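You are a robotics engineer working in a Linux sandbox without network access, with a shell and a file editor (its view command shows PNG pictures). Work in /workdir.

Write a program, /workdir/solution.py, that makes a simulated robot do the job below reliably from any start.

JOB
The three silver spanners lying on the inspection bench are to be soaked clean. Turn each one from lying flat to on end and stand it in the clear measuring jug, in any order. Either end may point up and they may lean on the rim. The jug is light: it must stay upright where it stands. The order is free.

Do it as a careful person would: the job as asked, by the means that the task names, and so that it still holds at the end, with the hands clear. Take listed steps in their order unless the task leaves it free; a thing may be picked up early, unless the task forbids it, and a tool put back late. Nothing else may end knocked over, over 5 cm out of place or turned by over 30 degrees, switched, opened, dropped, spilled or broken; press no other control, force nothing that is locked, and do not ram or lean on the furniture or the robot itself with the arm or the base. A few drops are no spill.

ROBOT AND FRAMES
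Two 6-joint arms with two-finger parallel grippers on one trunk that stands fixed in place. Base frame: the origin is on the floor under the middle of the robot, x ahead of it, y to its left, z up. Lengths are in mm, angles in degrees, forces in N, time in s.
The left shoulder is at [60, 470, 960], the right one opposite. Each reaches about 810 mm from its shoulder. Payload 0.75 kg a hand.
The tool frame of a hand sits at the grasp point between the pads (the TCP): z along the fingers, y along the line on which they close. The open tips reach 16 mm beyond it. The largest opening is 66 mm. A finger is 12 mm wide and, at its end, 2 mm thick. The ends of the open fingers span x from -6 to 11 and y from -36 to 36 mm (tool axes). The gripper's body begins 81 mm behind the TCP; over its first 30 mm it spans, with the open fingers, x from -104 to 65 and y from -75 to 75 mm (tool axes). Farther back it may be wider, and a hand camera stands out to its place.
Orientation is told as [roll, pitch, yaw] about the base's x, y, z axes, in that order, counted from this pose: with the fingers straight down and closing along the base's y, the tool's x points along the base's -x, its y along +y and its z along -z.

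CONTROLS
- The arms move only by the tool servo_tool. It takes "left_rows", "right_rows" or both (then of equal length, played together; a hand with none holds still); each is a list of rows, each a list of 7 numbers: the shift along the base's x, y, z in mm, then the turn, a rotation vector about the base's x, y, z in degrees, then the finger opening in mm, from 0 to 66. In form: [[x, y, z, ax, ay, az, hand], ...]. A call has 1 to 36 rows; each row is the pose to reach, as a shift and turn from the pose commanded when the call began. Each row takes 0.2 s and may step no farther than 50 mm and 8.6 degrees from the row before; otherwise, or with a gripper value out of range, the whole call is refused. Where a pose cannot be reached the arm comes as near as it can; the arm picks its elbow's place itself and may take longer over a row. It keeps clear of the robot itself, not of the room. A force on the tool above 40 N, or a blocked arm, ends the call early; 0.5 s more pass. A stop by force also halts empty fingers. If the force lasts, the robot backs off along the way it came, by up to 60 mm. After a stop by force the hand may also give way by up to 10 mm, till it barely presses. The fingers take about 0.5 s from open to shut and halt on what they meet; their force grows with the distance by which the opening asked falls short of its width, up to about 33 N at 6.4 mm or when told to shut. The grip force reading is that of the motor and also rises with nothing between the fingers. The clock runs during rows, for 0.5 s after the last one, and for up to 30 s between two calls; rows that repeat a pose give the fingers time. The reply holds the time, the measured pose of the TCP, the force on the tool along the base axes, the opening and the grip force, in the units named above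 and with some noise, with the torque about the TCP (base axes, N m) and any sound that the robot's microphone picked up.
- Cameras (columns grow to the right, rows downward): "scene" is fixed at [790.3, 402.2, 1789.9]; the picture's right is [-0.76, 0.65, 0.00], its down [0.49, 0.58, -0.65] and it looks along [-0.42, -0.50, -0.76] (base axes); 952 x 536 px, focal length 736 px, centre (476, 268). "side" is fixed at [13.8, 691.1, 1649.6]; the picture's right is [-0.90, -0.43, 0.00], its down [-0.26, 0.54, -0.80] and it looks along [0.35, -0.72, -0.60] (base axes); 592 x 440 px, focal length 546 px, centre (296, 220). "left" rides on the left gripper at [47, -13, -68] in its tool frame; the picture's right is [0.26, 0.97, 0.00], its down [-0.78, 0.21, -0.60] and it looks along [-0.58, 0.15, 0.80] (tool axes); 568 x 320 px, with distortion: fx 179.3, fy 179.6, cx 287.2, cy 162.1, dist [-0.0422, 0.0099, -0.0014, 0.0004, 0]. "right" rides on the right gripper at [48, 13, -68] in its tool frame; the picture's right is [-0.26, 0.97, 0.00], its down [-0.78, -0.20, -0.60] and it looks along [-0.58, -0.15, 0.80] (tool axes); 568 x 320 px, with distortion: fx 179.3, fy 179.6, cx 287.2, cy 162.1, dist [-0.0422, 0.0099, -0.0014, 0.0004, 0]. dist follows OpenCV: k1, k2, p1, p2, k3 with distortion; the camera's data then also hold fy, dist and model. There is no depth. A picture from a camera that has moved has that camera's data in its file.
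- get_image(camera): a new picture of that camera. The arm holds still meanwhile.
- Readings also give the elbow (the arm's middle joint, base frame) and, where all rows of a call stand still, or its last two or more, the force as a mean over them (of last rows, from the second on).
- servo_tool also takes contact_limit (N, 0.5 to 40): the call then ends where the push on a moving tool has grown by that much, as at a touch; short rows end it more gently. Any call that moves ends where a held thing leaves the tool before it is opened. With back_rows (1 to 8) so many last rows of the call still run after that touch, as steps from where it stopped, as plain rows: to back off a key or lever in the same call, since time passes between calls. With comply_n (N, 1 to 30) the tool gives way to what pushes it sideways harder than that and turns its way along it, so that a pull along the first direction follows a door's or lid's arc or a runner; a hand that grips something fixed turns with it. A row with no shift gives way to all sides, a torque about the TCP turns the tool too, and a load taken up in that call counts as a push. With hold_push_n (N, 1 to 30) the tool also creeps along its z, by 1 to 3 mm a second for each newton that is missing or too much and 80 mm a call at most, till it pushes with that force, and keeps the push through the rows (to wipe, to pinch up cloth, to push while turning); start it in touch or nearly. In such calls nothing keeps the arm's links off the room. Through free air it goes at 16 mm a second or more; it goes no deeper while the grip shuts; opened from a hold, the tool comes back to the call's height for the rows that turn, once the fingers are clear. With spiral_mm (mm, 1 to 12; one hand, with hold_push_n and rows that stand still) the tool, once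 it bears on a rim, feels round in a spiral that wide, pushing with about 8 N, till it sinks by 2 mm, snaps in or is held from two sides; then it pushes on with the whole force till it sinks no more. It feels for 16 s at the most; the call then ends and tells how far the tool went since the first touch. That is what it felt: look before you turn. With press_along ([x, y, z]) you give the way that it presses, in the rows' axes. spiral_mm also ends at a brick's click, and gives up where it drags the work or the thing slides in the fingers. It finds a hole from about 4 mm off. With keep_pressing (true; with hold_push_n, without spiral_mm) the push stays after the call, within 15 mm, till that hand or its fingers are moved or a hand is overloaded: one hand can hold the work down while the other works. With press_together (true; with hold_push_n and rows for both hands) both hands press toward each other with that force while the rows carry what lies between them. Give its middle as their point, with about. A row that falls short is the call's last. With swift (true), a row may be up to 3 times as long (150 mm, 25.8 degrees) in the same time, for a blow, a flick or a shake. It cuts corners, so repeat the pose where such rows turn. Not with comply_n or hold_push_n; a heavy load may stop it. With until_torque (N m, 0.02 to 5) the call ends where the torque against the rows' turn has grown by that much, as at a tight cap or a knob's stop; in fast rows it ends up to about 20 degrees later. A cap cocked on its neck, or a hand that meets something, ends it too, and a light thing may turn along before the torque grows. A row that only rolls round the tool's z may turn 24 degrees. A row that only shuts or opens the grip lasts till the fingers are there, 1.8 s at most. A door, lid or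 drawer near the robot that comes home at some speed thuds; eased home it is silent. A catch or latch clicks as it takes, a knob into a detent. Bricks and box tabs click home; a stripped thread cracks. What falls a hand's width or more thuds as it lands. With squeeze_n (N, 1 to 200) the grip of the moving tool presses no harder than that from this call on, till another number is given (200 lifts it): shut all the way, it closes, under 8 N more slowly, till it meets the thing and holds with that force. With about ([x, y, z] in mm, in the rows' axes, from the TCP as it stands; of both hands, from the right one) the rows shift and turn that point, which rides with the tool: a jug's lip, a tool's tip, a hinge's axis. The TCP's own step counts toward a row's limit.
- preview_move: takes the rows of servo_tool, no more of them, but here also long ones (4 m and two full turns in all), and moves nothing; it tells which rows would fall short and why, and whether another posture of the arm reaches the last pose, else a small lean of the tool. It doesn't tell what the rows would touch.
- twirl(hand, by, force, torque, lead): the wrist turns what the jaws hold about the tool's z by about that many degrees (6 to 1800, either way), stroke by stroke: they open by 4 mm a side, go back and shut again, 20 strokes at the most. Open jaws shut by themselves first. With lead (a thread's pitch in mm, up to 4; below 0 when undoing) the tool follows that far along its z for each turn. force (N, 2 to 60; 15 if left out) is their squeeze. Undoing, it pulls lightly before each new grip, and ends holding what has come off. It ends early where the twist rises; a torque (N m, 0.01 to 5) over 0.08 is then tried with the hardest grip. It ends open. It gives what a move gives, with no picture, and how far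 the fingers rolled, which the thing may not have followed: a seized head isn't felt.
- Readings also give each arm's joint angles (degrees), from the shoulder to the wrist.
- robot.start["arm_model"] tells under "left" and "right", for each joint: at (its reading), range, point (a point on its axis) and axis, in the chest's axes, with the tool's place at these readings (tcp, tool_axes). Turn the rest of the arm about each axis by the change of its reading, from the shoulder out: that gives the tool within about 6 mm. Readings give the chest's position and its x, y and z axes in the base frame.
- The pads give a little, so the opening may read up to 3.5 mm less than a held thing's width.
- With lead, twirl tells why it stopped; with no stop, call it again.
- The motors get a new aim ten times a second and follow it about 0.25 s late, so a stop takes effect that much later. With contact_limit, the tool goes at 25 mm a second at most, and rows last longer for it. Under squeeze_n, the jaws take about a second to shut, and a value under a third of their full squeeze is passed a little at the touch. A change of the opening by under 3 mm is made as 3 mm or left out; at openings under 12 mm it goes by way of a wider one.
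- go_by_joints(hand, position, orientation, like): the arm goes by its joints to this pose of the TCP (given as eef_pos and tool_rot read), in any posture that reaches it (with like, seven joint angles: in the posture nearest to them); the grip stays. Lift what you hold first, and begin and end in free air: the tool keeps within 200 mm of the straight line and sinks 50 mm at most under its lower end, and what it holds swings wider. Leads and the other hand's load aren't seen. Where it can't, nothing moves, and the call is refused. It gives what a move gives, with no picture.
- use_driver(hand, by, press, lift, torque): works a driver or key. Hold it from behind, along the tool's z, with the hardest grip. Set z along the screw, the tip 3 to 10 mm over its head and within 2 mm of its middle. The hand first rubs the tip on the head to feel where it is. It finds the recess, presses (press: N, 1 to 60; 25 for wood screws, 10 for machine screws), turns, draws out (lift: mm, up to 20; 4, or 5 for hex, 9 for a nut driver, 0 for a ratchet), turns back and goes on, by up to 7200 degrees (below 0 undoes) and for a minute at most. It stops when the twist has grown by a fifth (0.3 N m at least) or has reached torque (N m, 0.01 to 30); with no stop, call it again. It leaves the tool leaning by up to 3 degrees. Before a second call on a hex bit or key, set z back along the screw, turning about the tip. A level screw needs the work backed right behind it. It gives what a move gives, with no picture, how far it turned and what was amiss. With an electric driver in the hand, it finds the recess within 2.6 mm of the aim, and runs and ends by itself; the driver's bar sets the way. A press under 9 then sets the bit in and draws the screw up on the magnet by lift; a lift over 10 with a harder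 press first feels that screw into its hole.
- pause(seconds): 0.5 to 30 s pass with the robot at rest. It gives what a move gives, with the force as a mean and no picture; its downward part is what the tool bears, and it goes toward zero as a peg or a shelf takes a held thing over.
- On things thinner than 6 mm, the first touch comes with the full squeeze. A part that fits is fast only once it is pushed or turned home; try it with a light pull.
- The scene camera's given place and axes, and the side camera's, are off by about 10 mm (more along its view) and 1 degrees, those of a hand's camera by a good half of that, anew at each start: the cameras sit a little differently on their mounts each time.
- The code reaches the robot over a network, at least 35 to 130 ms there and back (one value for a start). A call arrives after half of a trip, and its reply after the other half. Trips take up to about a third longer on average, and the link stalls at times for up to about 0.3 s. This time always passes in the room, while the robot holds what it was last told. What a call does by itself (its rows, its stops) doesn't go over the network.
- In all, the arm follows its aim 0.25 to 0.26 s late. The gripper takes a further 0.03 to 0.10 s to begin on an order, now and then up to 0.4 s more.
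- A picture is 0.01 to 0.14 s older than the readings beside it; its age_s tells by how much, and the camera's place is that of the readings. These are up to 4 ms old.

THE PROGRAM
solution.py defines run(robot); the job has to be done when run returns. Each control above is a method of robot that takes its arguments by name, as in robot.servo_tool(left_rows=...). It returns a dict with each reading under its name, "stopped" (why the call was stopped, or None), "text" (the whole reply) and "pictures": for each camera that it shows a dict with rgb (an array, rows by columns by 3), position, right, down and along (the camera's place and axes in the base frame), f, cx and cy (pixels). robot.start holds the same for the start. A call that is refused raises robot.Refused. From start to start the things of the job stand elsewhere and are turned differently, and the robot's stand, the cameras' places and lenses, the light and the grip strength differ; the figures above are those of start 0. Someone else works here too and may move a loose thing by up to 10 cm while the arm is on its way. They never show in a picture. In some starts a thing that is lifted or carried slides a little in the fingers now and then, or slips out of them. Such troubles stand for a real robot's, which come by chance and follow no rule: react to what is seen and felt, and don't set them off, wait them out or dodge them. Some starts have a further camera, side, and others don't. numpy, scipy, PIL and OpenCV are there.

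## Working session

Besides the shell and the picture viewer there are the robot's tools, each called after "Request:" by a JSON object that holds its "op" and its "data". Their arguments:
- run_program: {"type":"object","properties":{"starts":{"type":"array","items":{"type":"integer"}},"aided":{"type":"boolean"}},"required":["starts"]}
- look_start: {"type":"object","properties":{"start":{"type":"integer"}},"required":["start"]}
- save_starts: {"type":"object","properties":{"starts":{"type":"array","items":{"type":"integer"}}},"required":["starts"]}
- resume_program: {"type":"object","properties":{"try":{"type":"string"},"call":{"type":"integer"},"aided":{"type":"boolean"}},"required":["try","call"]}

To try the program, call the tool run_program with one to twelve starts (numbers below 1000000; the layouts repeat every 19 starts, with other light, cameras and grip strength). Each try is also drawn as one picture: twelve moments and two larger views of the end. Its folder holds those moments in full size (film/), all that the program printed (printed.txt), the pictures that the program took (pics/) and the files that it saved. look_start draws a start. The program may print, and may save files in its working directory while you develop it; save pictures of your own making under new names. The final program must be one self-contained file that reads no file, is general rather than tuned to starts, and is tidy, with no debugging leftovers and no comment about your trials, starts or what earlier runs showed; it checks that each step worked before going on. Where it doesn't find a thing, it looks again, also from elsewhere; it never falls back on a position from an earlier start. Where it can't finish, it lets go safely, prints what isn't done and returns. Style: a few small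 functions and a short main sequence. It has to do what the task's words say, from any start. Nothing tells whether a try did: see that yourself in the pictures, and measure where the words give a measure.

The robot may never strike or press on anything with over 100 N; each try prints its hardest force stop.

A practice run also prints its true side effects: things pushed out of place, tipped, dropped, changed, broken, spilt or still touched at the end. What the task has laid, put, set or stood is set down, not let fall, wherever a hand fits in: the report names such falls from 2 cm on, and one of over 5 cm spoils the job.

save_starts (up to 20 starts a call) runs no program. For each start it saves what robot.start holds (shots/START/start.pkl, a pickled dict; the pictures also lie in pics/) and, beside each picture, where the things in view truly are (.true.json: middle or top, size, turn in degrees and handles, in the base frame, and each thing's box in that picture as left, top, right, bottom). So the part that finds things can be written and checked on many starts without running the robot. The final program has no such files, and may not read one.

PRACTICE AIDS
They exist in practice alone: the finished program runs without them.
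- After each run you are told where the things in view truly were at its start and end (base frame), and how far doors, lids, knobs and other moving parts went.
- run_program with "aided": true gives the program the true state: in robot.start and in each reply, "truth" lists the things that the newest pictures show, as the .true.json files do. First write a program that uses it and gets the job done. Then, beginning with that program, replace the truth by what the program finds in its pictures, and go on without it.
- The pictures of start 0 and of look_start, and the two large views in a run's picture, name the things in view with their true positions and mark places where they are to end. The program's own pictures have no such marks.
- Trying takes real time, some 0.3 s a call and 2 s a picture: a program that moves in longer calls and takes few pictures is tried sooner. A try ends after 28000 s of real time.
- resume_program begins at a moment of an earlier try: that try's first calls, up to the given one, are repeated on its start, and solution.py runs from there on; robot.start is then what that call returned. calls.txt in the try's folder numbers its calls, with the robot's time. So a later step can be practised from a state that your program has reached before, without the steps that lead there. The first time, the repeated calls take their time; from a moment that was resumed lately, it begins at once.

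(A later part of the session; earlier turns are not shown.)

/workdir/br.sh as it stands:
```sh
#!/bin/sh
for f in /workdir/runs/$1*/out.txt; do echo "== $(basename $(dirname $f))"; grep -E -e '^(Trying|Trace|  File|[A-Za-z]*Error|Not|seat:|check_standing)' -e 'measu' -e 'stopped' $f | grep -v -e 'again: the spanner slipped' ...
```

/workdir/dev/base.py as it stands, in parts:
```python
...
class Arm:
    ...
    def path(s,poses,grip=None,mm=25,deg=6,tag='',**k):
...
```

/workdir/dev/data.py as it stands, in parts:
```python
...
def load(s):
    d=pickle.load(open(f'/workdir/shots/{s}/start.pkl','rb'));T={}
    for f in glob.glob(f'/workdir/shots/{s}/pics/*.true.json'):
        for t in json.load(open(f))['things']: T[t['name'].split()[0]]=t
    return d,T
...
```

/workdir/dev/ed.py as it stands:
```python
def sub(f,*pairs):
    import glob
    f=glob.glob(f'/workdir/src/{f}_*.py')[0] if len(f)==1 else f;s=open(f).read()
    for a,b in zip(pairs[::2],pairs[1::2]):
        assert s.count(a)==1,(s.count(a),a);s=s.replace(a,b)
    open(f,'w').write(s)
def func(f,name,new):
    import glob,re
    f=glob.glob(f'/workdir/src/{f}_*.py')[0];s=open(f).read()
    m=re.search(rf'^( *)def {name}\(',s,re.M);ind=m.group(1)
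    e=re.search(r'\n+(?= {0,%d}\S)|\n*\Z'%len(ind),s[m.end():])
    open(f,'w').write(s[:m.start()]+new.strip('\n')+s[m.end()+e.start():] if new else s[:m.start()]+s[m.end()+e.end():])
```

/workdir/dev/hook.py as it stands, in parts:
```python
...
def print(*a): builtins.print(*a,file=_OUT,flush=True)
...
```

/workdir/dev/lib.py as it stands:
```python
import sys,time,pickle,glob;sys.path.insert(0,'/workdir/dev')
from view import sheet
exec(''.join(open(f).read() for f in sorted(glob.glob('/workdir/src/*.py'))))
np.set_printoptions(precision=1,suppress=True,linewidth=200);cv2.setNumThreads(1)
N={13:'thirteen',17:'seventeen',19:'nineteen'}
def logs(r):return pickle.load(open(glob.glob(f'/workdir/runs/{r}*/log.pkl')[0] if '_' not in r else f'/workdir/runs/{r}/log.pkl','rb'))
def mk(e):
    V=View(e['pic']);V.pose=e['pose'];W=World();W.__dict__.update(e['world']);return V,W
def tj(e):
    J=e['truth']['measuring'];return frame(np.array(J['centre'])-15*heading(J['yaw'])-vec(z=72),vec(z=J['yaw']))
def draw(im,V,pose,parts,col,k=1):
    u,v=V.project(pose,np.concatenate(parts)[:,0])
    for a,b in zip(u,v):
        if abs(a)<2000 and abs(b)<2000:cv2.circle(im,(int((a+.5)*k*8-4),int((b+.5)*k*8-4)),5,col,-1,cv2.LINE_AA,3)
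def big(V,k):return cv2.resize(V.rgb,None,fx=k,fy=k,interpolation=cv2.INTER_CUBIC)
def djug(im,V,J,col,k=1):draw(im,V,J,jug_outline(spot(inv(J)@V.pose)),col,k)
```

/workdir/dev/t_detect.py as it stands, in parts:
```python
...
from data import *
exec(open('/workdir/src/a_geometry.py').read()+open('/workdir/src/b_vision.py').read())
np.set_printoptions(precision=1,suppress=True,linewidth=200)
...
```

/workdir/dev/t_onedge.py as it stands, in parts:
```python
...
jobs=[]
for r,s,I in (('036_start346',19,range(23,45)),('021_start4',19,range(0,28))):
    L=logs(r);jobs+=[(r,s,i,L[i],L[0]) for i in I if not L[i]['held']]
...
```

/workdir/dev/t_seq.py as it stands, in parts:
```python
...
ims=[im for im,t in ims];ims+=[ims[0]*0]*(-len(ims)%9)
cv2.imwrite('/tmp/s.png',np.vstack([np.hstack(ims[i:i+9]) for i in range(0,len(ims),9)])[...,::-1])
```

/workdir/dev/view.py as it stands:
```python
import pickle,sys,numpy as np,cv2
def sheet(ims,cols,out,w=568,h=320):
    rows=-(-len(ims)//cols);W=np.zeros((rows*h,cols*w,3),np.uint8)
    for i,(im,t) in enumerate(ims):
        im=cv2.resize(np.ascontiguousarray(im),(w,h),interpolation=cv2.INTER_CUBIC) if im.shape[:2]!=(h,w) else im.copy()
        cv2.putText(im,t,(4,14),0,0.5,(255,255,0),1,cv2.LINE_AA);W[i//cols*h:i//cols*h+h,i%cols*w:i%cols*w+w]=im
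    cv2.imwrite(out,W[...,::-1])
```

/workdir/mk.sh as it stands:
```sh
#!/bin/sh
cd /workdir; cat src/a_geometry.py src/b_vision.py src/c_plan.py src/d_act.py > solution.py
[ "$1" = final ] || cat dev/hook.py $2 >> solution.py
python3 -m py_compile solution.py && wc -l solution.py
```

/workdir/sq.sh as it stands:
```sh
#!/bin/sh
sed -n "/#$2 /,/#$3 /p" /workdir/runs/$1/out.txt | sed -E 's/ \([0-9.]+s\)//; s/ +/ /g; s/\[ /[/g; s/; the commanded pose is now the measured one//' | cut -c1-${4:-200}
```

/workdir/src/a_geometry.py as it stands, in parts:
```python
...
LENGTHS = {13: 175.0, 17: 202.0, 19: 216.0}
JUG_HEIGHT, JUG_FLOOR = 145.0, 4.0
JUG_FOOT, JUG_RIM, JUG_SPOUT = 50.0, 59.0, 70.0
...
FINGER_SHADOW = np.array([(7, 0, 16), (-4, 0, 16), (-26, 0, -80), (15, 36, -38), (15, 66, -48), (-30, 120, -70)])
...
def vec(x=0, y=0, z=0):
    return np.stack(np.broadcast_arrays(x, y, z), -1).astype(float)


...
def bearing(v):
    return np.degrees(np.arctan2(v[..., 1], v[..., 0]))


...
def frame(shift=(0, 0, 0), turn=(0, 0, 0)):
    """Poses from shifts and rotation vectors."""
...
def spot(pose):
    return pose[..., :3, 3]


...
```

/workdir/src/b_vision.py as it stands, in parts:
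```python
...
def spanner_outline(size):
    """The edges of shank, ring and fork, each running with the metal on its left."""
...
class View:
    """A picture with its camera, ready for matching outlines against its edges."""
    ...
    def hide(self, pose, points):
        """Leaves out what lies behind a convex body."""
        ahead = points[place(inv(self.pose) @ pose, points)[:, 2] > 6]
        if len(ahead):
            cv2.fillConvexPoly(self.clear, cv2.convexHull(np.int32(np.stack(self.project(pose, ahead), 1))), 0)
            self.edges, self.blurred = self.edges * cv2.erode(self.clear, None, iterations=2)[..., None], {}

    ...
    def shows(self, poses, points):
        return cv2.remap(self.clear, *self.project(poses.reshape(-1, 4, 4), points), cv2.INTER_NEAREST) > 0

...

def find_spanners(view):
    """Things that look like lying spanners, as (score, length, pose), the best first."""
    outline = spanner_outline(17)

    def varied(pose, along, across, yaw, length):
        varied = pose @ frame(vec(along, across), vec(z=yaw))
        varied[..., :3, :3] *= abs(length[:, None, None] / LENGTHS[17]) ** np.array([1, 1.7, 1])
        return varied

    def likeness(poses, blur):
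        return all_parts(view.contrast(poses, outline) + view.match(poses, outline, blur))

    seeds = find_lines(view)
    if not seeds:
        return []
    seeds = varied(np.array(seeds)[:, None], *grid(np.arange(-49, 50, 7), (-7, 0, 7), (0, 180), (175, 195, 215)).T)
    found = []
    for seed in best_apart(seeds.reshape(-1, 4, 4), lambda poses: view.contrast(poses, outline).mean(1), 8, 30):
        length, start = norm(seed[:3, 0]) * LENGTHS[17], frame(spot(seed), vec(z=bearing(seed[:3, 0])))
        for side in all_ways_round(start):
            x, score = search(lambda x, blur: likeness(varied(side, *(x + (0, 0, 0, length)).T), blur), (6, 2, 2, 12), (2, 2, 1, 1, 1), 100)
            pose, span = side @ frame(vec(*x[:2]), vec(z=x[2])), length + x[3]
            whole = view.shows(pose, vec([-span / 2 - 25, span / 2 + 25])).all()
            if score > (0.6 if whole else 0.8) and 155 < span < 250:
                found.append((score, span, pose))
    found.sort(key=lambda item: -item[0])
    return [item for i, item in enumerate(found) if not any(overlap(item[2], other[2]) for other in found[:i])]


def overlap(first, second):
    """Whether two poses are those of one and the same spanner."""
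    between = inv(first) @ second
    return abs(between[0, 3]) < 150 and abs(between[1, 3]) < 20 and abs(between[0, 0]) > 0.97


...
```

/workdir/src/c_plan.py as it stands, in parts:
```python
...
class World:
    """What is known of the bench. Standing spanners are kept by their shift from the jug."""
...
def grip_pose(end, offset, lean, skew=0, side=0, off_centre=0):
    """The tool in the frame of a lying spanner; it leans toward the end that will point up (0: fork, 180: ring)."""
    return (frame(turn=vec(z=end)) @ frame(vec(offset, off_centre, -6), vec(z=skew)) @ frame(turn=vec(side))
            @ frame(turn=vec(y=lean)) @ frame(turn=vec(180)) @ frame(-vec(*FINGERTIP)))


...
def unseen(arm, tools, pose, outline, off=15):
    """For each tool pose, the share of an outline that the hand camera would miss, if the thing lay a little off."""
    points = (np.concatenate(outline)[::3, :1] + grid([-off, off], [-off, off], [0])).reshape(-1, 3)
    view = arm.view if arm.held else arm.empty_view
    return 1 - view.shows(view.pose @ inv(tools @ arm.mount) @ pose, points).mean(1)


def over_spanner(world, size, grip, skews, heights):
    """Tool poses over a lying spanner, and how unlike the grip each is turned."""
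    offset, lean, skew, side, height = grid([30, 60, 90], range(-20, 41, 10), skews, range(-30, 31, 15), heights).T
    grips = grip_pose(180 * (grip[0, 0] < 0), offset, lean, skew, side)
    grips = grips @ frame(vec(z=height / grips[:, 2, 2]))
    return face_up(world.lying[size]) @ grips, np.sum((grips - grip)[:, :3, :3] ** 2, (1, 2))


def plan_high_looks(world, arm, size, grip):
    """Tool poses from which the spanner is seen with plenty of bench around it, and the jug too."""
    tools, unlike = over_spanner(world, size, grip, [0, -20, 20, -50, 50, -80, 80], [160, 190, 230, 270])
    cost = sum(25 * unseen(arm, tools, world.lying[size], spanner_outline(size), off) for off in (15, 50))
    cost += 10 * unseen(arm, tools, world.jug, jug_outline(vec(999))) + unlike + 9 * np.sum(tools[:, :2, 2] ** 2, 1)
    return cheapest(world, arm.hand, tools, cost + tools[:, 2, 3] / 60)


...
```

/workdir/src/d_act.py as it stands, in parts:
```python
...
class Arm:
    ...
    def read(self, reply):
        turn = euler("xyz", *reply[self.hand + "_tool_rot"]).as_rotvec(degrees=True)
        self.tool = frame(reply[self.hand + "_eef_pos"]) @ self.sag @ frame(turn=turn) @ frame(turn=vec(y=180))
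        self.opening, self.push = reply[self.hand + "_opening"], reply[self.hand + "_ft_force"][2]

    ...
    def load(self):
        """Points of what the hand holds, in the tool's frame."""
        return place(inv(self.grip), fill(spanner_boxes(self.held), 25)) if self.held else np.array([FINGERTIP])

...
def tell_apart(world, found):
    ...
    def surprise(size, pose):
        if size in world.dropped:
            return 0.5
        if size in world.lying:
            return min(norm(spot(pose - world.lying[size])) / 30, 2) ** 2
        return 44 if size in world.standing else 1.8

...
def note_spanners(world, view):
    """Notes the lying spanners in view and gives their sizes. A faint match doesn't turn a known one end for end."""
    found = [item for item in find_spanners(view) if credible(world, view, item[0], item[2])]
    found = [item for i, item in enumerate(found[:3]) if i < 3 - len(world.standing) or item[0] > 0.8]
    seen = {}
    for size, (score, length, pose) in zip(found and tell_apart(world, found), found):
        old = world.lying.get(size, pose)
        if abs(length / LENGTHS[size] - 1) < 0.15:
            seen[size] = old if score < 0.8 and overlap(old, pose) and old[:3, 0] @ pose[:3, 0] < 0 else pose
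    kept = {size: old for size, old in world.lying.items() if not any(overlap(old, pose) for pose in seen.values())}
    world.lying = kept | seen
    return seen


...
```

```bash
cd /workdir/dev; export OMP_NUM_THREADS=1 OPENBLAS_NUM_THREADS=1
cat > t_pile.py <<'EOF'
from lib import *
import json,inspect,re
src=open('/workdir/src/b_vision.py').read();s=src[src.index('def find_spanners'):src.index('def overlap')]
for a,b in zip(sys.argv[1::2],sys.argv[2::2]):assert a in s;s=s.replace(a,b)
exec(s)
jobs=[]
for r,I in (('041_start352',(14,15,16,17,18,19,22,30,33,36,39,40,41,44)),('042_start352',(2,3,4,7))):
    L=logs(r);jobs+=[(i,L[i]) for i in I]
jobs+=[(f,L[2]) for f in sorted(glob.glob('../runs/042_start352/pics/*_scene.png'))[1:3]]
def one(k):
    i,e=jobs[k]
    if isinstance(i,str):V=View(dict(json.load(open(i[:-3]+'json')),rgb=cv2.imread(i)[...,::-1]));i=i[-13:-4]
    else:
        V=View(e['pic']);V.pose=e['pose']
        for side in (1,-1):V.hide(e['tool'],(FINGER_SHADOW+vec(y=e['open']/2))*(1,side,1))
    t=e['truth']['thirteen'];T=frame(t['centre'],vec(z=t['yaw']));o=f"{i} vis{V.shows(T,vec(np.linspace(-112,112,10))).mean():.1f}"
    for sc,l,P in find_spanners(V):
        d={n:norm(spot(P)-e['truth'][N[n]]['centre'])+2*abs((bearing(P[:3,0])-e['truth'][N[n]]['yaw']+90)%180-90) for n in N};n=min(d,key=d.get)
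        o+=f" {n if d[n]<45 else '??'}:{sc:.2f}/{l:.0f}"
    return o
from multiprocessing import Pool
print('\n'.join(Pool(2).map(one,range(len(jobs)))))
EOF
python3 t_pile.py '(0.6 if whole else 0.8)' '0.42' > /tmp/a; python3 t_pile.py '(0.6 if whole else 0.8)' '0.42' ', 8, 30)' ', 20, 20)' > /tmp/b; paste -d'|' /tmp/a /tmp/b
```

```text
14 vis0.9 19:0.95/215 13:0.78/180 17:0.76/207|14 vis0.9 19:0.95/215 13:0.78/180 17:0.76/207
15 vis1.0 19:0.88/210 13:0.70/186|15 vis1.0 19:0.90/200 13:0.70/186
16 vis1.0 19:0.81/237 13:0.75/205 19:0.52/223|16 vis1.0 19:0.81/237 13:0.75/205 19:0.52/223
17 vis0.9 13:0.72/178 19:0.61/167 ??:0.47/175|17 vis0.9 13:0.72/178 19:0.65/175 ??:0.56/223 ??:0.47/175
18 vis1.0 19:0.80/213 13:0.59/175|18 vis1.0 19:0.80/213 13:0.59/175 17:0.47/196
19 vis1.0 ??:0.91/247 13:0.65/215 17:0.61/226|19 vis1.0 ??:0.91/247 13:0.65/215 17:0.61/226
22 vis1.0 19:0.87/223 17:0.77/207|22 vis1.0 19:0.87/223 17:0.77/207
30 vis1.0 17:0.78/205 13:0.71/192 ??:0.61/230|30 vis1.0 17:0.78/205 13:0.71/192 ??:0.61/230
33 vis1.0 17:0.95/208 13:0.58/203|33 vis1.0 17:0.95/208 13:0.59/186
36 vis1.0 17:0.96/195 ??:0.56/225|36 vis1.0 17:0.96/195 ??:0.59/210 ??:0.56/225
39 vis1.0 17:0.60/241 ??:0.53/207|39 vis1.0 17:0.60/241 ??:0.54/214 ??:0.50/199
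40 vis1.0 17:0.82/196 ??:0.46/227|40 vis1.0 17:0.82/196 ??:0.47/181 ??:0.46/227
41 vis1.0 ??:0.73/245 ??:0.53/208 ??:0.45/228|41 vis1.0 ??:0.73/245 ??:0.53/208 ??:0.45/228
44 vis1.0 ??:0.66/238 ??:0.50/213|44 vis1.0 ??:0.66/238 ??:0.51/213
2 vis0.8 17:0.82/189 19:0.71/194|2 vis0.8 17:0.82/189 19:0.71/194 ??:0.44/162
3 vis0.9 19:0.85/228 17:0.81/206 13:0.72/196|3 vis0.9 19:0.85/228 17:0.81/206 13:0.72/196
4 vis0.9 19:0.86/225 17:0.82/207 13:0.65/186|4 vis0.9 19:0.86/225 17:0.82/207 13:0.65/186 ??:0.55/230
7 vis1.0 19:0.93/213 13:0.84/175 17:0.75/200|7 vis1.0 19:0.93/213 13:0.84/175 17:0.75/200
123_scene vis1.0 19:0.78/219 17:0.69/206 13:0.58/224 ??:0.50/157|123_scene vis1.0 19:0.78/219 13:0.70/179 17:0.69/206 ??:0.61/234 ??:0.50/157
391_scene vis1.0 ??:0.47/168|391_scene vis1.0 ??:0.62/234 ??:0.47/168 ??:0.43/160
```

```bash
cd /workdir/dev; export OMP_NUM_THREADS=1 OPENBLAS_NUM_THREADS=1
cat > /tmp/e.py <<'EOF'
import sys;sys.path.insert(0,'/workdir/dev')
from ed import *
sub('b','''            whole = view.shows(pose, vec([-span / 2 - 25, span / 2 + 25])).all()
            if score > (0.6 if whole else 0.8) and 155 < span < 250:''','''            cut_off = sum(not view.shows(pose, vec([-span / 2 - more, span / 2 + more])).all() for more in (8, 25))
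            if score > (0.6, 0.68, 0.8)[cut_off] and 155 < span < 250:''','.mean(1), 8, 30):','.mean(1), 12, 25):')
sub('c','''    tools, unlike = over_spanner(world, size, grip, [0, -20, 20, -50, 50, -80, 80], [160, 190, 230, 270])
    cost = sum(25 * unseen(arm, tools, world.lying[size], spanner_outline(size), off) for off in (15, 50))
''','''    tools, unlike = over_spanner(world, size, grip, [0, -20, 20, -50, 50, -80, 80], [160, 190, 230, 270])
    doubts = [15, 50] + [100, 100] * (size in world.dropped or world.tries[size] > 1)
    cost = sum(25 * unseen(arm, tools, world.lying[size], spanner_outline(size), off) for off in doubts)
''')
EOF
python3 /tmp/e.py
cat > /tmp/t.py <<'EOF'
import sys;sys.path.insert(0,'/workdir/dev')
from lib import *
class A:pass
for r,i,n in (('042_start352',2,13),('041_start352',14,13),('036_start346',23,19)):
    L=logs(r);e=L[i];V,W=mk(e);a=A();a.hand=e['hand'];a.held=None;a.mount=inv(e['tool'])@e['pose'];a.view=a.empty_view=V
    for side in (1,-1):V.hide(e['tool'],(FINGER_SHADOW+vec(y=e['open']/2))*(1,side,1))
    for d in (set(),{n}):
        W.dropped=d;W.tries[n]=1;t=e['truth'][N[n]];T=frame(t['centre'],vec(z=t['yaw']))
        print(r,d,[(spot(P).round().tolist(),round(float(unseen(a,P[None],T,spanner_outline(n),20)[0]),2)) for P in plan_high_looks(W,a,n,grip_pose(180,46,20))])
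EOF
python3 /tmp/t.py; ls t_*.py
```

```text
042_start352 set() [([250.0, 97.0, 1105.0], 0.03), ([257.0, 225.0, 1034.0], 0.0), ([170.0, 200.0, 1144.0], 0.0)]
042_start352 {13} [([181.0, 306.0, 1104.0], 0.0), ([253.0, 172.0, 1145.0], 0.0), ([133.0, 87.0, 1142.0], 0.0)]
041_start352 set() [([274.0, 136.0, 1065.0], 0.04), ([240.0, 267.0, 1064.0], 0.0), ([153.0, 115.0, 1143.0], 0.0)]
041_start352 {13} [([269.0, 222.0, 1146.0], 0.0), ([204.0, 340.0, 1063.0], 0.0), ([235.0, 82.0, 1103.0], 0.0)]
036_start346 set() [([330.0, 173.0, 1105.0], 0.0), ([226.0, 266.0, 1144.0], 0.0), ([201.0, 91.0, 1142.0], 0.0)]
036_start346 {19} [([246.0, 382.0, 1103.0], 0.0), ([336.0, 226.0, 1146.0], 0.0), ([145.0, 85.0, 1144.0], 0.0)]
t_detect.py
t_edge.py
t_edge2.py
t_finger.py
t_flip.py
t_h6.py
t_hand.py
t_hand2.py
t_hand3.py
t_hand4.py
t_hand5.py
t_held.py
t_hl.py
t_id.py
t_id2.py
t_j2.py
t_j3.py
t_jl.py
t_jug.py
t_last.py
t_last2.py
t_low.py
t_mouth.py
t_older.py
t_onedge.py
t_park.py
t_pile.py
t_plan.py
t_pp.py
t_press.py
t_press2.py
t_rect.py
t_route.py
t_seq.py
t_slot.py
t_standing.py
t_streakfp.py
t_unpark.py
```

```bash
cd /workdir/dev; export OMP_NUM_THREADS=1 OPENBLAS_NUM_THREADS=1
sed -i 's/\[100, 100\] \* (size/[90] * (size/' ../src/c_plan.py
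cat > t_note.py <<'EOF'
from lib import *
import json,copy
jobs=[('shot',f) for f in sorted(glob.glob('../shots/*/start.pkl'))]
for a in sys.argv[1:]:
    for f in sorted(glob.glob(f'../runs/{a}*/log.pkl')):
        r=f.split('/')[2];L=logs(r);jobs+=[(f'{r[-3:]}/{i}',e) for i,e in enumerate(L) if e['who'].startswith('choose')]
def one(k):
    name,e=jobs[k]
    if name=='shot':
        V=View(pickle.load(open(e,'rb'))['pictures']['scene']);W=World();name=e.split('/')[2]
        t=json.load(open(glob.glob(e[:-9]+'pics/*scene.true.json')[0]));t=t['things'] if isinstance(t,dict) else t;T={x['name'].split()[0]:x for x in t}
    else:
        V,W=mk(copy.deepcopy(e));T=e['truth']
        for side in (1,-1):V.hide(e['tool'],(FINGER_SHADOW+vec(y=e['open']/2))*(1,side,1))
    seen=note_spanners(W,V)
    bad=[n for n,P in seen.items() if N[n] in T and norm(spot(P)-T[N[n]]['centre'])>48]
    want=[n for n in N if N[n] in T and T[N[n]]['centre'][2]<880]
    return name,len(want),len(seen),bad
from multiprocessing import Pool
R=Pool(2).map(one,range(len(jobs)))
for sel in (lambda n:'/' not in n,lambda n:'/' in n):
    Q=[r for r in R if sel(r[0])];print(len(Q),'want',sum(r[1] for r in Q),'seen',sum(r[2] for r in Q),'bad',[(r[0],r[3]) for r in Q if r[3]])
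EOF
time python3 t_note.py 036 041
```

```text
60 want 180 seen 178 bad [('100', [13, 17, 19]), ('5017', [19, 17, 13])]
136 want 257 seen 185 bad [('339/5', [13]), ('347/22', [17]), ('352/47', [13])]
real	2m35.553s
user	4m30.212s
sys	0m4.740s
```

```bash
cd /workdir/dev; export OMP_NUM_THREADS=1 OPENBLAS_NUM_THREADS=1
cat > /tmp/t.py <<'EOF'
import sys;sys.path.insert(0,'/workdir/dev')
from lib import *
import json
ims=[]
for s in (100,5017):
    e=f'/workdir/shots/{s}/start.pkl';V=View(pickle.load(open(e,'rb'))['pictures']['scene']);t=json.load(open(glob.glob(e[:-9]+'pics/*scene.true.json')[0]));t=t['things'] if isinstance(t,dict) else t;T={x['name'].split()[0]:x for x in t}
    print(s,[(n,(spot(P)-T[N[n]]['centre']).round()) for n,P in note_spanners(World(),V).items()])
for r,i in (('036_start339',5),('036_start347',22),('041_start352',47)):
    e=logs(r)[i];V,W=mk(e);im=big(V,1).copy()
    for side in (1,-1):V.hide(e['tool'],(FINGER_SHADOW+vec(y=e['open']/2))*(1,side,1))
    F=find_spanners(V);print(r,[(round(a,2),round(b)) for a,b,_ in F],list(W.lying),W.dropped,[(n,(spot(P)-e['truth'][N[n]]['centre']).round()) for n,P in note_spanners(W,V).items()])
    for a,b,P in F:draw(im,V,P,spanner_outline(17),(255,0,0))
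    ims.append((im,r))
sheet(ims,3,'/tmp/s.png',568,320)
EOF
python3 /tmp/t.py | sed 's/np.float[0-9]*//g'
```

```text
100 [(13, array([-34., -41.,   2.])), (17, array([-32., -41.,   1.])), (19, array([-34., -48.,   1.]))]
5017 [(19, array([-50.,  -3.,   1.])), (17, array([-49.,  -1.,   1.])), (13, array([403., 395.,   2.]))]
036_start339 [((0.92), 217), ((0.8), 193), ((0.66), 156)] [13, 19, 17] set() [(19, array([ 4., 12.,  1.])), (17, array([4., 8., 1.])), (13, array([-10.,  53.,   2.]))]
036_start347 [((1.16), 204)] [17, 19] {17} [(17, array([-77.,  99., -85.]))]
041_start352 [((0.94), 185)] [13, 17] {13} [(13, array([ 205., -145.,  819.]))]
```

View /tmp/s.png

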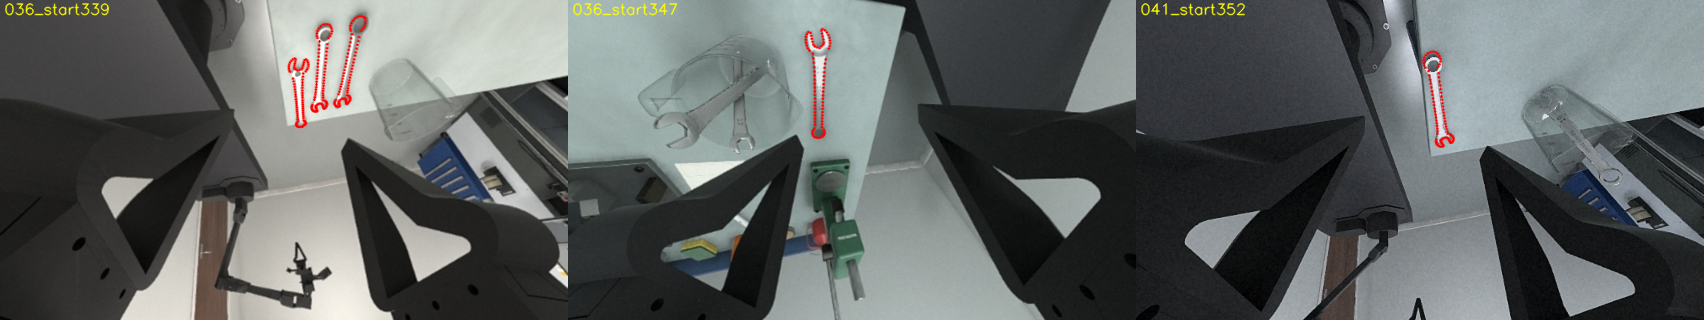

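```bash
cd /workdir/dev; export OMP_NUM_THREADS=1 OPENBLAS_NUM_THREADS=1
cat > /tmp/e.py <<'EOF'
import sys;sys.path.insert(0,'/workdir/dev')
from ed import *
sub('d','''            return 0.5
        if size in world.lying:
            return min(norm(spot(pose - world.lying[size])) / 30, 2) ** 2
''','''            return 2.5
        if size in world.lying:
            move = inv(world.lying[size]) @ pose
            return min(norm(spot(move)) / 30 + 2 * abs(move[1, 0]), 2) ** 2
''','''    found = [item for item in find_spanners(view) if credible(world, view, item[0], item[2])]
    found = [item for i, item in enumerate(found[:3]) if i < 3 - len(world.standing) or item[0] > 0.8]
    seen = {}
''','''    found, seen = credible(world, view), {}
''')
func('d','credible','''
def credible(world, view):
    """The matches outside the jug. One far from the others, or one too many, has to be the clearer."""
    found = []
    for score, length, pose in find_spanners(view):
        sight = np.linspace(spot(pose), spot(view.pose), 200) - spot(world.jug)
        in_jug = world.standing and np.any((norm(sight[:, :2], axis=1) < JUG_FOOT) & (sight[:, 2] < JUG_HEIGHT + 20))
        away = min((norm(spot(pose - other)) for other in world.places + [item[2] for item in found]), default=0)
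        extra = len(found) + len(world.standing) >= len(LENGTHS)
        if not in_jug and score > (0.8 if extra else np.interp(away, (110, 170), (0.6, 0.8))):
            found.append((score, length, pose))
    return found[:len(LENGTHS)]
''')
EOF
python3 /tmp/e.py; python3 /tmp/t.py | sed 's/np.float[0-9]*//g'; cd ..; ./mk.sh
```

```text
100 [(13, array([-34., -41.,   2.])), (17, array([-32., -41.,   1.])), (19, array([-34., -48.,   1.]))]
5017 [(19, array([-50.,  -3.,   1.])), (17, array([-49.,  -1.,   1.]))]
036_start339 [((0.92), 217), ((0.8), 193), ((0.66), 156)] [13, 19, 17] set() [(19, array([ 4., 12.,  1.])), (17, array([4., 8., 1.])), (13, array([-10.,  53.,   2.]))]
036_start347 [((1.16), 204)] [17, 19] {17} [(17, array([-77.,  99., -85.]))]
041_start352 [((0.94), 185)] [13, 17] {13} [(17, array([ 2., 20.,  1.]))]
1362 solution.py
```

Request:
{"op": "run_program", "data": {"starts": [359,360,361,362,363,364,365,366], "aided": true}}

```text
start 359: the program ran to its end; ended at 383 s after 193 calls; force stops 0; side effects: none; picture: runs/043_start359/film.png
truly, at the start (base frame, mm): nineteen millimetre spanner middle [440.0, -50.0, 865.0], turned -90.0 degrees; measuring jug middle [565.0, -90.0, 932.0], turned 0.0 degrees; seventeen millimetre spanner middle [380.0, -50.0, 865.0], turned -90.0 degrees; thirteen millimetre spanner middle [320.0, -50.0, 864.0], turned -90.0 degrees; press lever middle [452.0, 256.0, 1180.0], turned to -0.0 degrees (shut 0.0, open 100.0); oil can middle [410.0, 500.0, 953.0], turned -15.0 degrees; press ram middle [410.0, 200.0, 1052.0], slid to -0.0 (shut 0.0, open 60.0); oil pad tin middle [585.0, 510.0, 870.0], turned -90.0 degrees; rubber stamp middle [600.0, 380.0, 899.0], turned -10.0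 degrees
truly, at the end (base frame, mm): nineteen millimetre spanner middle [555.0, -56.0, 961.0], turned 24.0 degrees; measuring jug middle [560.0, -84.0, 932.0], turned -5.0 degrees; seventeen millimetre spanner middle [560.0, -79.0, 951.0], turned 32.0 degrees; thirteen millimetre spanner middle [567.0, -73.0, 941.0], turned -40.0 degrees; oil can middle [410.0, 500.0, 953.0], turned -15.0 degrees; press lever middle [452.0, 256.0, 1180.0], turned to -0.0 degrees (shut 0.0, open 100.0); press ram middle [410.0, 200.0, 1052.0], slid to -0.0 (shut 0.0, open 60.0)
truly, parts that move: press lever turns from 0 (shut) to 100 (open) degrees: -0 at the start, -0 to -0 on the way, -0 at the end; press ram slides from 0 (shut) to 60 (open) mm: -0 at the start, -0 to -0 on the way, -0 at the end; jaw drawer slides from 0 (shut) to 380 (open) mm: 0 at the start, 0 to 0 on the way, 0 at the end; toggle clamp bar turns from -3 (shut) to 100 (open) degrees: 81.1 at the start, 81.1 to 81.1 on the way, 81.1 at the end

start 360: the program ran to its end; ended at 492 s after 219 calls; force stops 2, the hardest at 40 N; side effects: none; picture: runs/043_start360/film.png
truly, at the start (base frame, mm): nineteen millimetre spanner middle [390.0, 150.0, 865.0], turned -90.0 degrees; measuring jug middle [515.0, 110.0, 932.0], turned 0.0 degrees; seventeen millimetre spanner middle [330.0, 150.0, 865.0], turned -90.0 degrees; thirteen millimetre spanner middle [270.0, 150.0, 864.0], turned -90.0 degrees; press ram middle [360.0, 400.0, 1052.0], slid to -0.0 (shut 0.0, open 60.0); press lever middle [402.0, 456.0, 1180.0], turned to -0.0 degrees (shut 0.0, open 100.0); steel end plug middle [500.0, 320.0, 871.0], turned -90.0 degrees; steel end plug middle [510.0, 390.0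, 871.0], turned -20.0 degrees; steel end plug middle [495.0, 465.0, 871.0], turned 50.0 degrees
truly, at the end (base frame, mm): nineteen millimetre spanner middle [514.0, 111.0, 959.0], turned 160.0 degrees; measuring jug middle [515.0, 110.0, 932.0], turned 0.0 degrees; seventeen millimetre spanner middle [510.0, 84.0, 955.0], turned 160.0 degrees; thirteen millimetre spanner middle [522.0, 110.0, 943.0], turned 142.0 degrees; press lever middle [402.0, 456.0, 1180.0], turned to -0.0 degrees (shut 0.0, open 100.0); press ram middle [360.0, 400.0, 1052.0], slid to -0.0 (shut 0.0, open 60.0); oil can middle [360.0, 700.0, 953.0], turned -15.0 degrees; steel end plug middle [495.0, 465.0, 871.0], turned 50.0 degrees
truly, parts that move: press ram slides from 0 (shut) to 60 (open) mm: -0 at the start, -0 to -0 on the way, -0 at the end; press lever turns from 0 (shut) to 100 (open) degrees: -0 at the start, -0 to -0 on the way, -0 at the end; jaw drawer slides from 0 (shut) to 380 (open) mm: 0 at the start, 0 to 0 on the way, 0 at the end

start 361: the program ran to its end; ended at 338 s after 168 calls; force stops 0; side effects: none; picture: runs/043_start361/film.png
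truly, at the start (base frame, mm): nineteen millimetre spanner middle [440.0, -50.0, 865.0], turned -90.0 degrees; measuring jug middle [565.0, -90.0, 932.0], turned 0.0 degrees; seventeen millimetre spanner middle [380.0, -50.0, 865.0], turned -90.0 degrees; thirteen millimetre spanner middle [320.0, -50.0, 864.0], turned -90.0 degrees; press lever middle [452.0, 256.0, 1180.0], turned to -0.0 degrees (shut 0.0, open 100.0); oil can middle [410.0, 500.0, 953.0], turned -15.0 degrees; press ram middle [410.0, 200.0, 1052.0], slid to -0.0 (shut 0.0, open 60.0); oil pad tin middle [585.0, 510.0, 870.0], turned -90.0 degrees; rubber stamp middle [600.0, 380.0, 899.0], turned -10.0 degrees; steel end plug middle [545.0, 265.0, 871.0], turned 50.0 degrees
truly, at the end (base frame, mm): nineteen millimetre spanner middle [555.0, -75.0, 961.0], turned 21.0 degrees; measuring jug middle [562.0, -90.0, 932.0], turned -3.0 degrees; seventeen millimetre spanner middle [560.0, -82.0, 951.0], turned 56.0 degrees; thirteen millimetre spanner middle [567.0, -79.0, 944.0], turned -13.0 degrees; oil can middle [410.0, 500.0, 953.0], turned -15.0 degrees; press lever middle [452.0, 256.0, 1180.0], turned to -0.0 degrees (shut 0.0, open 100.0); press ram middle [410.0, 200.0, 1052.0], slid to -0.0 (shut 0.0, open 60.0)
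truly, parts that move: press lever turns from 0 (shut) to 100 (open) degrees: -0 at the start, -0 to -0 on the way, -0 at the end; press ram slides from 0 (shut) to 60 (open) mm: -0 at the start, -0 to -0 on the way, -0 at the end; jaw drawer slides from 0 (shut) to 380 (open) mm: 0 at the start, 0 to 0 on the way, 0 at the end

start 362: the program ran to its end; ended at 401 s after 202 calls; force stops 0; side effects: none; picture: runs/043_start362/film.png
truly, at the start (base frame, mm): nineteen millimetre spanner middle [390.0, 0.0, 865.0], turned -90.0 degrees; measuring jug middle [515.0, -40.0, 932.0], turned 0.0 degrees; seventeen millimetre spanner middle [330.0, 0.0, 865.0], turned -90.0 degrees; thirteen millimetre spanner middle [270.0, 0.0, 864.0], turned -90.0 degrees; press lever middle [402.0, 306.0, 1180.0], turned to -0.0 degrees (shut 0.0, open 100.0); press ram middle [360.0, 250.0, 1052.0], slid to -0.0 (shut 0.0, open 60.0); oil can middle [360.0, 550.0, 953.0], turned -15.0 degrees; rubber stamp middle [550.0, 430.0, 899.0], turned -10.0 degrees; steel end plug middle [495.0, 315.0, 871.0], turned 50.0 degrees; oil pad tin middle [535.0, 560.0, 870.0], turned -90.0 degrees; degreaser spray bottle trigger middle [680.0, 601.0, 1040.0], turned to -0.0 degrees (shut 0.0, open 20.0); steel end plug middle [510.0, 240.0, 871.0], turned -20.0 degrees
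truly, at the end (base frame, mm): nineteen millimetre spanner middle [520.0, -39.0, 968.0], turned 53.0 degrees; measuring jug middle [507.0, -32.0, 932.0], turned -5.0 degrees; seventeen millimetre spanner middle [503.0, -24.0, 952.0], turned 14.0 degrees; thirteen millimetre spanner middle [503.0, -22.0, 941.0], turned 61.0 degrees; press lever middle [402.0, 306.0, 1180.0], turned to -0.0 degrees (shut 0.0, open 100.0); press ram middle [360.0, 250.0, 1052.0], slid to -0.0 (shut 0.0, open 60.0); oil can middle [360.0, 550.0, 953.0], turned -15.0 degrees
truly, parts that move: press lever turns from 0 (shut) to 100 (open) degrees: -0 at the start, -0 to -0 on the way, -0 at the end; press ram slides from 0 (shut) to 60 (open) mm: -0 at the start, -0 to -0 on the way, -0 at the end; degreaser spray bottle trigger turns from 0 (shut) to 20 (open) degrees: -0 at the start, -0 to -0 on the way, -0 at the end; jaw drawer slides from 0 (shut) to 380 (open) mm: 0 at the start, 0 to 0 on the way, 0 at the end

start 363: the program ran to its end; ended at 331 s after 171 calls; force stops 0; side effects: none; picture: runs/043_start363/film.png
truly, at the start (base frame, mm): nineteen millimetre spanner middle [417.0, -205.0, 865.0], turned -135.0 degrees; measuring jug middle [477.0, -321.0, 932.0], turned -45.0 degrees; seventeen millimetre spanner middle [375.0, -163.0, 865.0], turned -135.0 degrees; thirteen millimetre spanner middle [332.0, -120.0, 864.0], turned -135.0 degrees
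truly, at the end (base frame, mm): nineteen millimetre spanner middle [449.0, -314.0, 964.0], turned 149.0 degrees; measuring jug middle [456.0, -327.0, 932.0], turned -42.0 degrees; seventeen millimetre spanner middle [455.0, -311.0, 952.0], turned 24.0 degrees; thirteen millimetre spanner middle [460.0, -327.0, 940.0], turned 29.0 degrees
truly, parts that move: press ram slides from 0 (shut) to 60 (open) mm: -0 at the start, -0 to -0 on the way, -0 at the end; press lever turns from 0 (shut) to 100 (open) degrees: -0 at the start, -0 to -0 on the way, -0 at the end; jaw drawer slides from 0 (shut) to 380 (open) mm: 0 at the start, 0 to 0 on the way, 0 at the end

start 364: the program ran to its end; ended at 314 s after 164 calls; force stops 0; side effects: none; picture: runs/043_start364/film.png
truly, at the start (base frame, mm): nineteen millimetre spanner middle [417.0, -205.0, 865.0], turned -135.0 degrees; measuring jug middle [477.0, -321.0, 932.0], turned -45.0 degrees; seventeen millimetre spanner middle [375.0, -163.0, 865.0], turned -135.0 degrees; thirteen millimetre spanner middle [332.0, -120.0, 864.0], turned -135.0 degrees
truly, at the end (base frame, mm): nineteen millimetre spanner middle [485.0, -319.0, 956.0], turned -167.0 degrees; measuring jug middle [477.0, -322.0, 932.0], turned -45.0 degrees; seventeen millimetre spanner middle [473.0, -288.0, 953.0], turned 34.0 degrees; thirteen millimetre spanner middle [487.0, -314.0, 943.0], turned 34.0 degrees
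truly, parts that move: press ram slides from 0 (shut) to 60 (open) mm: -0 at the start, -0 to -0 on the way, -0 at the end; jaw drawer slides from 0 (shut) to 380 (open) mm: 0 at the start, 0 to 0 on the way, 0 at the end; press lever turns from 0 (shut) to 100 (open) degrees: -0 at the start, -0 to -0 on the way, -0 at the end

start 365: the program ran to its end; ended at 521 s after 243 calls; force stops 0; side effects: none; picture: runs/043_start365/film.png
truly, at the start (base frame, mm): nineteen millimetre spanner middle [490.0, 50.0, 865.0], turned -90.0 degrees; measuring jug middle [615.0, 10.0, 932.0], turned 0.0 degrees; seventeen millimetre spanner middle [430.0, 50.0, 865.0], turned -90.0 degrees; thirteen millimetre spanner middle [370.0, 50.0, 864.0], turned -90.0 degrees; press ram middle [460.0, 300.0, 1052.0], slid to -0.0 (shut 0.0, open 60.0); press lever middle [502.0, 356.0, 1180.0], turned to -0.0 degrees (shut 0.0, open 100.0); steel end plug middle [600.0, 220.0, 871.0], turned -90.0 degrees
truly, at the end (base frame, mm): nineteen millimetre spanner middle [610.0, -6.0, 961.0], turned 174.0 degrees; measuring jug middle [614.0, 10.0, 932.0], turned 0.0 degrees; seventeen millimetre spanner middle [615.0, 4.0, 950.0], turned 133.0 degrees; thirteen millimetre spanner middle [596.0, 15.0, 943.0], turned 146.0 degrees; press lever middle [502.0, 356.0, 1180.0], turned to -0.0 degrees (shut 0.0, open 100.0); press ram middle [460.0, 300.0, 1052.0], slid to -0.0 (shut 0.0, open 60.0); oil can middle [460.0, 600.0, 953.0], turned -15.0 degrees
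truly, parts that move: press ram slides from 0 (shut) to 60 (open) mm: -0 at the start, -0 to -0 on the way, -0 at the end; press lever turns from 0 (shut) to 100 (open) degrees: -0 at the start, -0 to -0 on the way, -0 at the end; jaw drawer slides from 0 (shut) to 380 (open) mm: 0 at the start, 0 to 0 on the way, 0 at the end

start 366: the program ran to its end; ended at 455 s after 230 calls; force stops 0; side effects: none; picture: runs/043_start366/film.png
truly, at the start (base frame, mm): nineteen millimetre spanner middle [417.0, -205.0, 865.0], turned -135.0 degrees; measuring jug middle [477.0, -321.0, 932.0], turned -45.0 degrees; seventeen millimetre spanner middle [375.0, -163.0, 865.0], turned -135.0 degrees; thirteen millimetre spanner middle [332.0, -120.0, 864.0], turned -135.0 degrees
truly, at the end (base frame, mm): nineteen millimetre spanner middle [479.0, -310.0, 958.0], turned 168.0 degrees; measuring jug middle [476.0, -321.0, 932.0], turned -45.0 degrees; seventeen millimetre spanner middle [484.0, -313.0, 951.0], turned 27.0 degrees; thirteen millimetre spanner middle [484.0, -283.0, 948.0], turned 41.0 degrees
truly, parts that move: press ram slides from 0 (shut) to 60 (open) mm: -0 at the start, -0 to -0 on the way, -0 at the end; jaw drawer slides from 0 (shut) to 380 (open) mm: 0 at the start, 0 to 0 on the way, 0 at the end; press lever turns from 0 (shut) to 100 (open) degrees: -0 at the start, -0 to -0 on the way, -0 at the end
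```

```bash
cd /workdir; ./br.sh 043
```

```text
== 043_start359
 #33 lower/seat [measu [565 -89 933] y0 t1 z-1];seat high -3 true 3.0; #36 withdraw/set_jaws [measu [565 -85 932] y0 t0 z0];fs 13:5;!spanner has moved;seat high -4 true 2.0;fs 13:2 17:3;!fingers missed the shank; #173 lower/seat [measu [565 -85 933] y-1 t0 z0]; #174 lower/seat [measu [564 -86 932] y-2 t0 z0];seat high 3 true 9.0; #176 withdraw/set_jaws [measu [560 -84 932] y-5 t0 z0];fs 13:5 17:3 19:4;
== 043_start360
!spanner sits badly in the fingers; #44 grasp/pinch STOP 40 N ;seat high -1 true 3.0;fs 13:4; #100 grasp/pinch STOP 40 N ;seat high -3 true 3.0;fs 13:4 17:5;seat high -0 true 4.0;fs 13:5 17:8 19:25;
== 043_start361
seat high -5 true 2.0;fs 13:3;seat high -5 true 2.0;fs 13:3 17:3; #107 lay_down/reach SLIP [ninet [414 -43 865] y-102 t1 z-2];!spanner has moved;seat high -5 true 3.0; #151 withdraw/set_jaws [measu [562 -90 932] y-3 t0 z0];fs 13:5 17:4 19:9;
== 043_start362
seat high -1 true 2.0;fs 13:2; #63 next_step/withdraw SLIP [seven [337 -4 865] y-82 t1 z-2]; #98 lower/seat [measu [512 -34 936] y0 t4 z-3]; #99 lower/seat [measu [510 -34 932] y-3 t0 z0];seat high 7 true 10.0; #101 withdraw/set_jaws [measu [507 -32 932] y-5 t0 z0];fs 13:2 17:6; #125 next_step/lay_down SLIP [ninet [395 -2 865] y-99 t1 z-2];seat high 8 true 2.0;fs 13:11 17:6 19:10;
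== 043_start363
seat high 2 true 2.0;fs 13:2; #75 lower/seat SLIP [seven [476 -303 952] y14 t120 z0] [thirt [482 -323 941] y25 t60 z1];fs 13:7 17:17; #138 lower/seat [measu [457 -327 932] y-42 t0 z0];seat high 11 true 22.0;!spanner did not reach the jug's floor;seat high 3 true 2.0;fs 13:4 17:18 19:19;
== 043_start364
seat high 4 true 2.0;fs 13:1;!spanner has moved;seat high -6 true 2.0;fs 13:3 17:2;seat high 2 true 3.0;fs 13:5 17:11 19:10;
== 043_start365
 #21 look_from/travel SLIP [ninet [492 50 865] y-90 t1 z-2] [thirt [536 182 864] y-94 t1 z-2];!spanner did not lie where it was;seat high 1 true 4.0;fs 17:2;!spanner is not between the fingers as planned;seat high -5 true 2.0;fs 17:2 19:9;seat high -3 true 3.0;fs 17:2 19:9 13:13;
== 043_start366
seat high -10 true 3.0;fs 13:3;seat high 6 true 1.0;fs 13:3 17:3;!spanner has moved;seat high 10 true 2.0;!spanner did not reach the jug's floor;seat high 8 true 2.0;fs 13:8 17:3 19:8;
```

```bash
cd /workdir; ./sq.sh 043_start363 68 77 230 | grep -v "^look"; echo; ./sq.sh 043_start363 78 84 200 | grep -E "fit_st|check_st"; ./sq.sh 043_start363 131 140 250| grep -v "^look"; echo; ./sq.sh 043_start362 91 102 250| grep -v "^look"; echo; ./sq.sh 043_start360 41 45 250| grep -v "^look"; ./sq.sh 043_start360 97 101 250| grep -v "^look"
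```

```text
 #68 pic right 
note_grip: v16 0.14 tip[18.8 -0.8 4.6] lean39 az1 side-1 true [12.8 -4. -0.3]
fit_mouth: 0.091 [-1. -4. 0.]
plan_stand: 3.5 foot[-9. 17.] lean19 az14 tool39 q[408. 13. 62. 33. 51. 125.] entry[430. 2. 41. 43. 63. 120.] centre [477.4 -278.9 959.7]
 #69 140s stand/lower r n6 d[10 4 -55 -2 2 1 0] p[438 -331 1123] F[0 -1 6] o17.2 [seven [453 -318 1108] y171 t92 z146]
 #70 141s stand/lower r n2 d[5 5 -15 0 2 0 0] p[443 -325 1107] F[-2 -3 2] o17.2 [seven [457 -313 1092] y139 t90 z130]
 #71 143s stand/lower r n6 d[11 29 -48 -4 6 0 0] p[452 -296 1054] F[-13 -4 -4] o17.2 [seven [463 -285 1035] y40 t82 z74]
 #72 144s stand/lower r n1 d[2 0 0 0 -1 -1 0] p[455 -296 1054] F[-2 -2 1] o17.2 [seven [466 -285 1036] y43 t83 z75]
 #73 145s stand/lower r n4 d[6 3 -37 -3 4 0 0] p[461 -293 1019] F[-9 -4 -2] o17.2 [seven [470 -283 999] y40 t78 z39]
 #74 148s lower/seat r n9 d[5 3 -35 -2 2 0 0] p[466 -291 989] F[1 -1 5] o17.2 [seven [475 -282 969] y41 t76 z8]
 #75 149s lower/seat r n3 d[-1 1 -10 0 1 0 0] p[466 -290 980] F[-3 0 -1] o0.0 stopped in row 3 (right hand): the held thing left the tool [seven [476 -303 952] y14 t120 z0] [thirt [482 -323 941] y25 t60 z1]
Trying again: the spanner slipped out
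 #76 155s next_step/withdraw r n24 d[-29 -42 183 11 -15 -1 0] p[443 -332 1153] F[5 1 -3] o0.0 
 #77 156s withdraw/set_jaws r n2 d[0 0 0 0 0 0 42] p[442 -331 1154] F[1 2 -8] o41.6 

fit_standing: 0.21 27->17
fit_standing: 0.18 15->7
check_standing: 13:7 17:17
 #131 265s travel/reach r n1 d[3 4 -8 -1 1 0 0] p[430 -302 1192] F[-3 -1 1] o18.2 [ninet [445 -312 1138] y-85 t90 z169]
 #132 pic right 
note_grip: v26 0.22 tip[-47.1 0.7 -2.8] lean26 az-179 side0 true [3.9 10.6 -0.4]
fit_mouth: 0.122 [-3. 1. 0.]
plan_stand: 5.6 foot[-31. 15.] lean18 az-12 tool-20 q[366. 34. 58. -43. 34. -123.] entry[401. 39. 38. -48. 44. -126.] centre [464.8 -303.1 966.7]
 #133 268s stand/lower r n6 d[10 2 -53 0 4 2 0] p[441 -300 1140] F[-2 2 5] o18.2 [ninet [452 -310 1086] y-158 t86 z117]
 #134 269s stand/lower r n1 d[0 -1 -1 0 0 0 0] p[441 -300 1139] F[-1 2 4] o18.2 [ninet [451 -310 1085] y-160 t86 z116]
 #135 271s stand/lower r n6 d[7 6 -51 -2 7 0 0] p[445 -294 1088] F[-5 0 0] o18.2 [ninet [449 -305 1029] y-164 t79 z61]
 #136 272s stand/lower r n5 d[11 2 -42 -1 4 -1 0] p[458 -292 1050] F[-1 2 8] o17.8 [ninet [460 -303 990] y-174 t74 z24]
 #137 275s lower/seat r n10 d[5 2 -38 -1 3 0 0] p[467 -288 1036] F[2 3 19] o18.2 [ninet [467 -300 986] y-172 t68 z22] [seven [474 -300 953] y18 t119 z0]
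 #138 276s lower/seat r n2 d[0 0 25 0 0 0 0] p[462 -292 1030] F[-7 -7 -3] o18.2 [ninet [457 -304 982] y-171 t62 z22] [measu [457 -327 932] y-42 t0 z0] [seven [453 -304 953] y23 t118 z-1] [thirt [461 -326 940] y31 t59 z2]
 #139 pic right 
note_grip: v27 0.20 tip[-43.7 0.1 -0.4] lean16 az180 side0 true [0.9 -9.7 0.2]
seat: True high 11 true 22.0 jugz 1 inside score 0.03 [-12.8 6. -0.9]
Trying again: the spanner did not reach the jug's floor
 #140 281s next_step/withdraw r n21 d[-31 -11 164 4 -18 0 0] p[437 -298 1178] F[1 2 -7] o18.2 [ninet [449 -308 1123] y-166 t82 z154]

 #91 191s lower/reach r n1 d[-1 0 8 1 0 0 0] p[461 -45 1144] F[-3 -4 -6] o17.0 [seven [481 -41 1124] y94 t89 z163]
 #92 192s lower/reach r n1 d[0 -2 9 1 -1 0 0] p[460 -45 1145] F[-1 -3 -7] o17.0 [seven [481 -40 1126] y96 t89 z164]
 #93 193s stand/lower r n5 d[7 1 -46 -1 3 0 0] p[462 -45 1122] F[0 3 5] o17.0 [seven [482 -41 1103] y37 t89 z142]
 #94 195s stand/lower r n3 d[6 2 -24 -2 2 0 0] p[468 -44 1099] F[-3 -1 0] o17.0 [seven [487 -39 1079] y46 t87 z118]
 #95 196s stand/lower r n6 d[10 23 -50 -3 7 0 0] p[478 -23 1042] F[-13 -17 -7] o17.0 [seven [494 -20 1021] y34 t78 z60]
 #96 197s stand/lower r n1 d[0 3 0 1 0 0 0] p[478 -21 1044] F[-8 -9 -2] o17.0 [seven [495 -17 1022] y31 t79 z61]
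 #97 199s stand/lower r n4 d[11 6 -35 -2 4 0 0] p[486 -16 1007] F[-14 -18 -6] o17.0 [seven [501 -12 984] y31 t75 z25]
 #98 201s lower/seat r n9 d[8 3 -31 -1 2 0 0] p[495 -12 987] F[-14 -17 3] o17.0 [measu [512 -34 936] y0 t4 z-3] [seven [507 -10 966] y27 t65 z11] [thirt [514 -31 944] y76 t58 z6]
 #99 202s lower/seat r n1 d[0 0 13 0 0 0 0] p[495 -12 988] F[-15 -18 -6] o17.0 [measu [510 -34 932] y-3 t0 z0] [seven [508 -10 966] y28 t68 z10] [thirt [513 -31 940] y68 t59 z2]
 #100 pic right 
note_grip: v19 0.15 tip[14.1 -0.2 -2.4] lean27 az1 side0 true [0.2 4.7 0.8]
seat: True high 7 true 10.0 jugz -3 inside score 0.05 [-2.2 8.5 -0.9]
 #101 204s withdraw/set_jaws r n2 d[0 0 0 0 0 0 31] p[496 -12 992] F[-14 -18 -5] o31.0 [measu [507 -32 932] y-5 t0 z0] [seven [504 -24 952] y14 t59 z0] [thirt [510 -30 940] y66 t59 z2]
 #102 206s stand/withdraw r n6 d[-7 -5 41 0 0 0 31] p[492 -16 1005] F[0 -1 -9] o31.0 

 #41 115s straddle/reach l n3 d[-1 1 -16 0 0 0 42] p[268 209 894] F[0 0 6] o42.0 
 #42 117s grasp/straddle l n6 d[-1 0 -20 0 0 0 42] p[268 208 877] F[0 7 21] o42.3 
 #43 pic left 
fit_astride: 0.18 [0.8 -1.9 -2.9]
straddle: [-0.7 1.7]
 #44 120s grasp/pinch l n12 d[0 0 0 0 0 0 0] p[263 208 876] F[3 0 -3] o15.7 stopped in row 8 (left hand): the force on the tool passed its limit at 40 N (the readings are from after the stop) [thirt [271 147 864] y-86 t1 z-2]
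Trying again: stopped in row 8 (left hand): the force on the tool passed its limit at 40 N (the readings are from after the stop)
 #45 121s withdraw/set_jaws l n2 d[0 0 0 0 0 0 30] p[264 208 876] F[0 0 -1] o29.4 
 #97 250s straddle/reach l n4 d[-3 1 -19 0 0 0 42] p[328 200 893] F[0 0 6] o41.6 
 #98 251s grasp/straddle l n5 d[-1 0 -19 0 0 0 42] p[328 200 876] F[2 2 13] o42.0 
 #99 pic left 
fit_astride: 0.20 [12. -3.5 -0.3]
straddle: [-8.9 2.7]
 #100 254s grasp/pinch l n12 d[0 0 0 0 0 0 0] p[323 198 876] F[0 0 0] o16.1 stopped in row 8 (left hand): the force on the tool passed its limit at 40 N (the readings are from after the stop) [seven [328 149 865] y-88 t1 z-2]
Trying again: stopped in row 8 (left hand): the force on the tool passed its limit at 40 N (the readings are from after the stop)
 #101 255s withdraw/set_jaws l n2 d[0 0 0 0 0 0 30] p[323 199 876] F[5 -1 1] o29.7 
```

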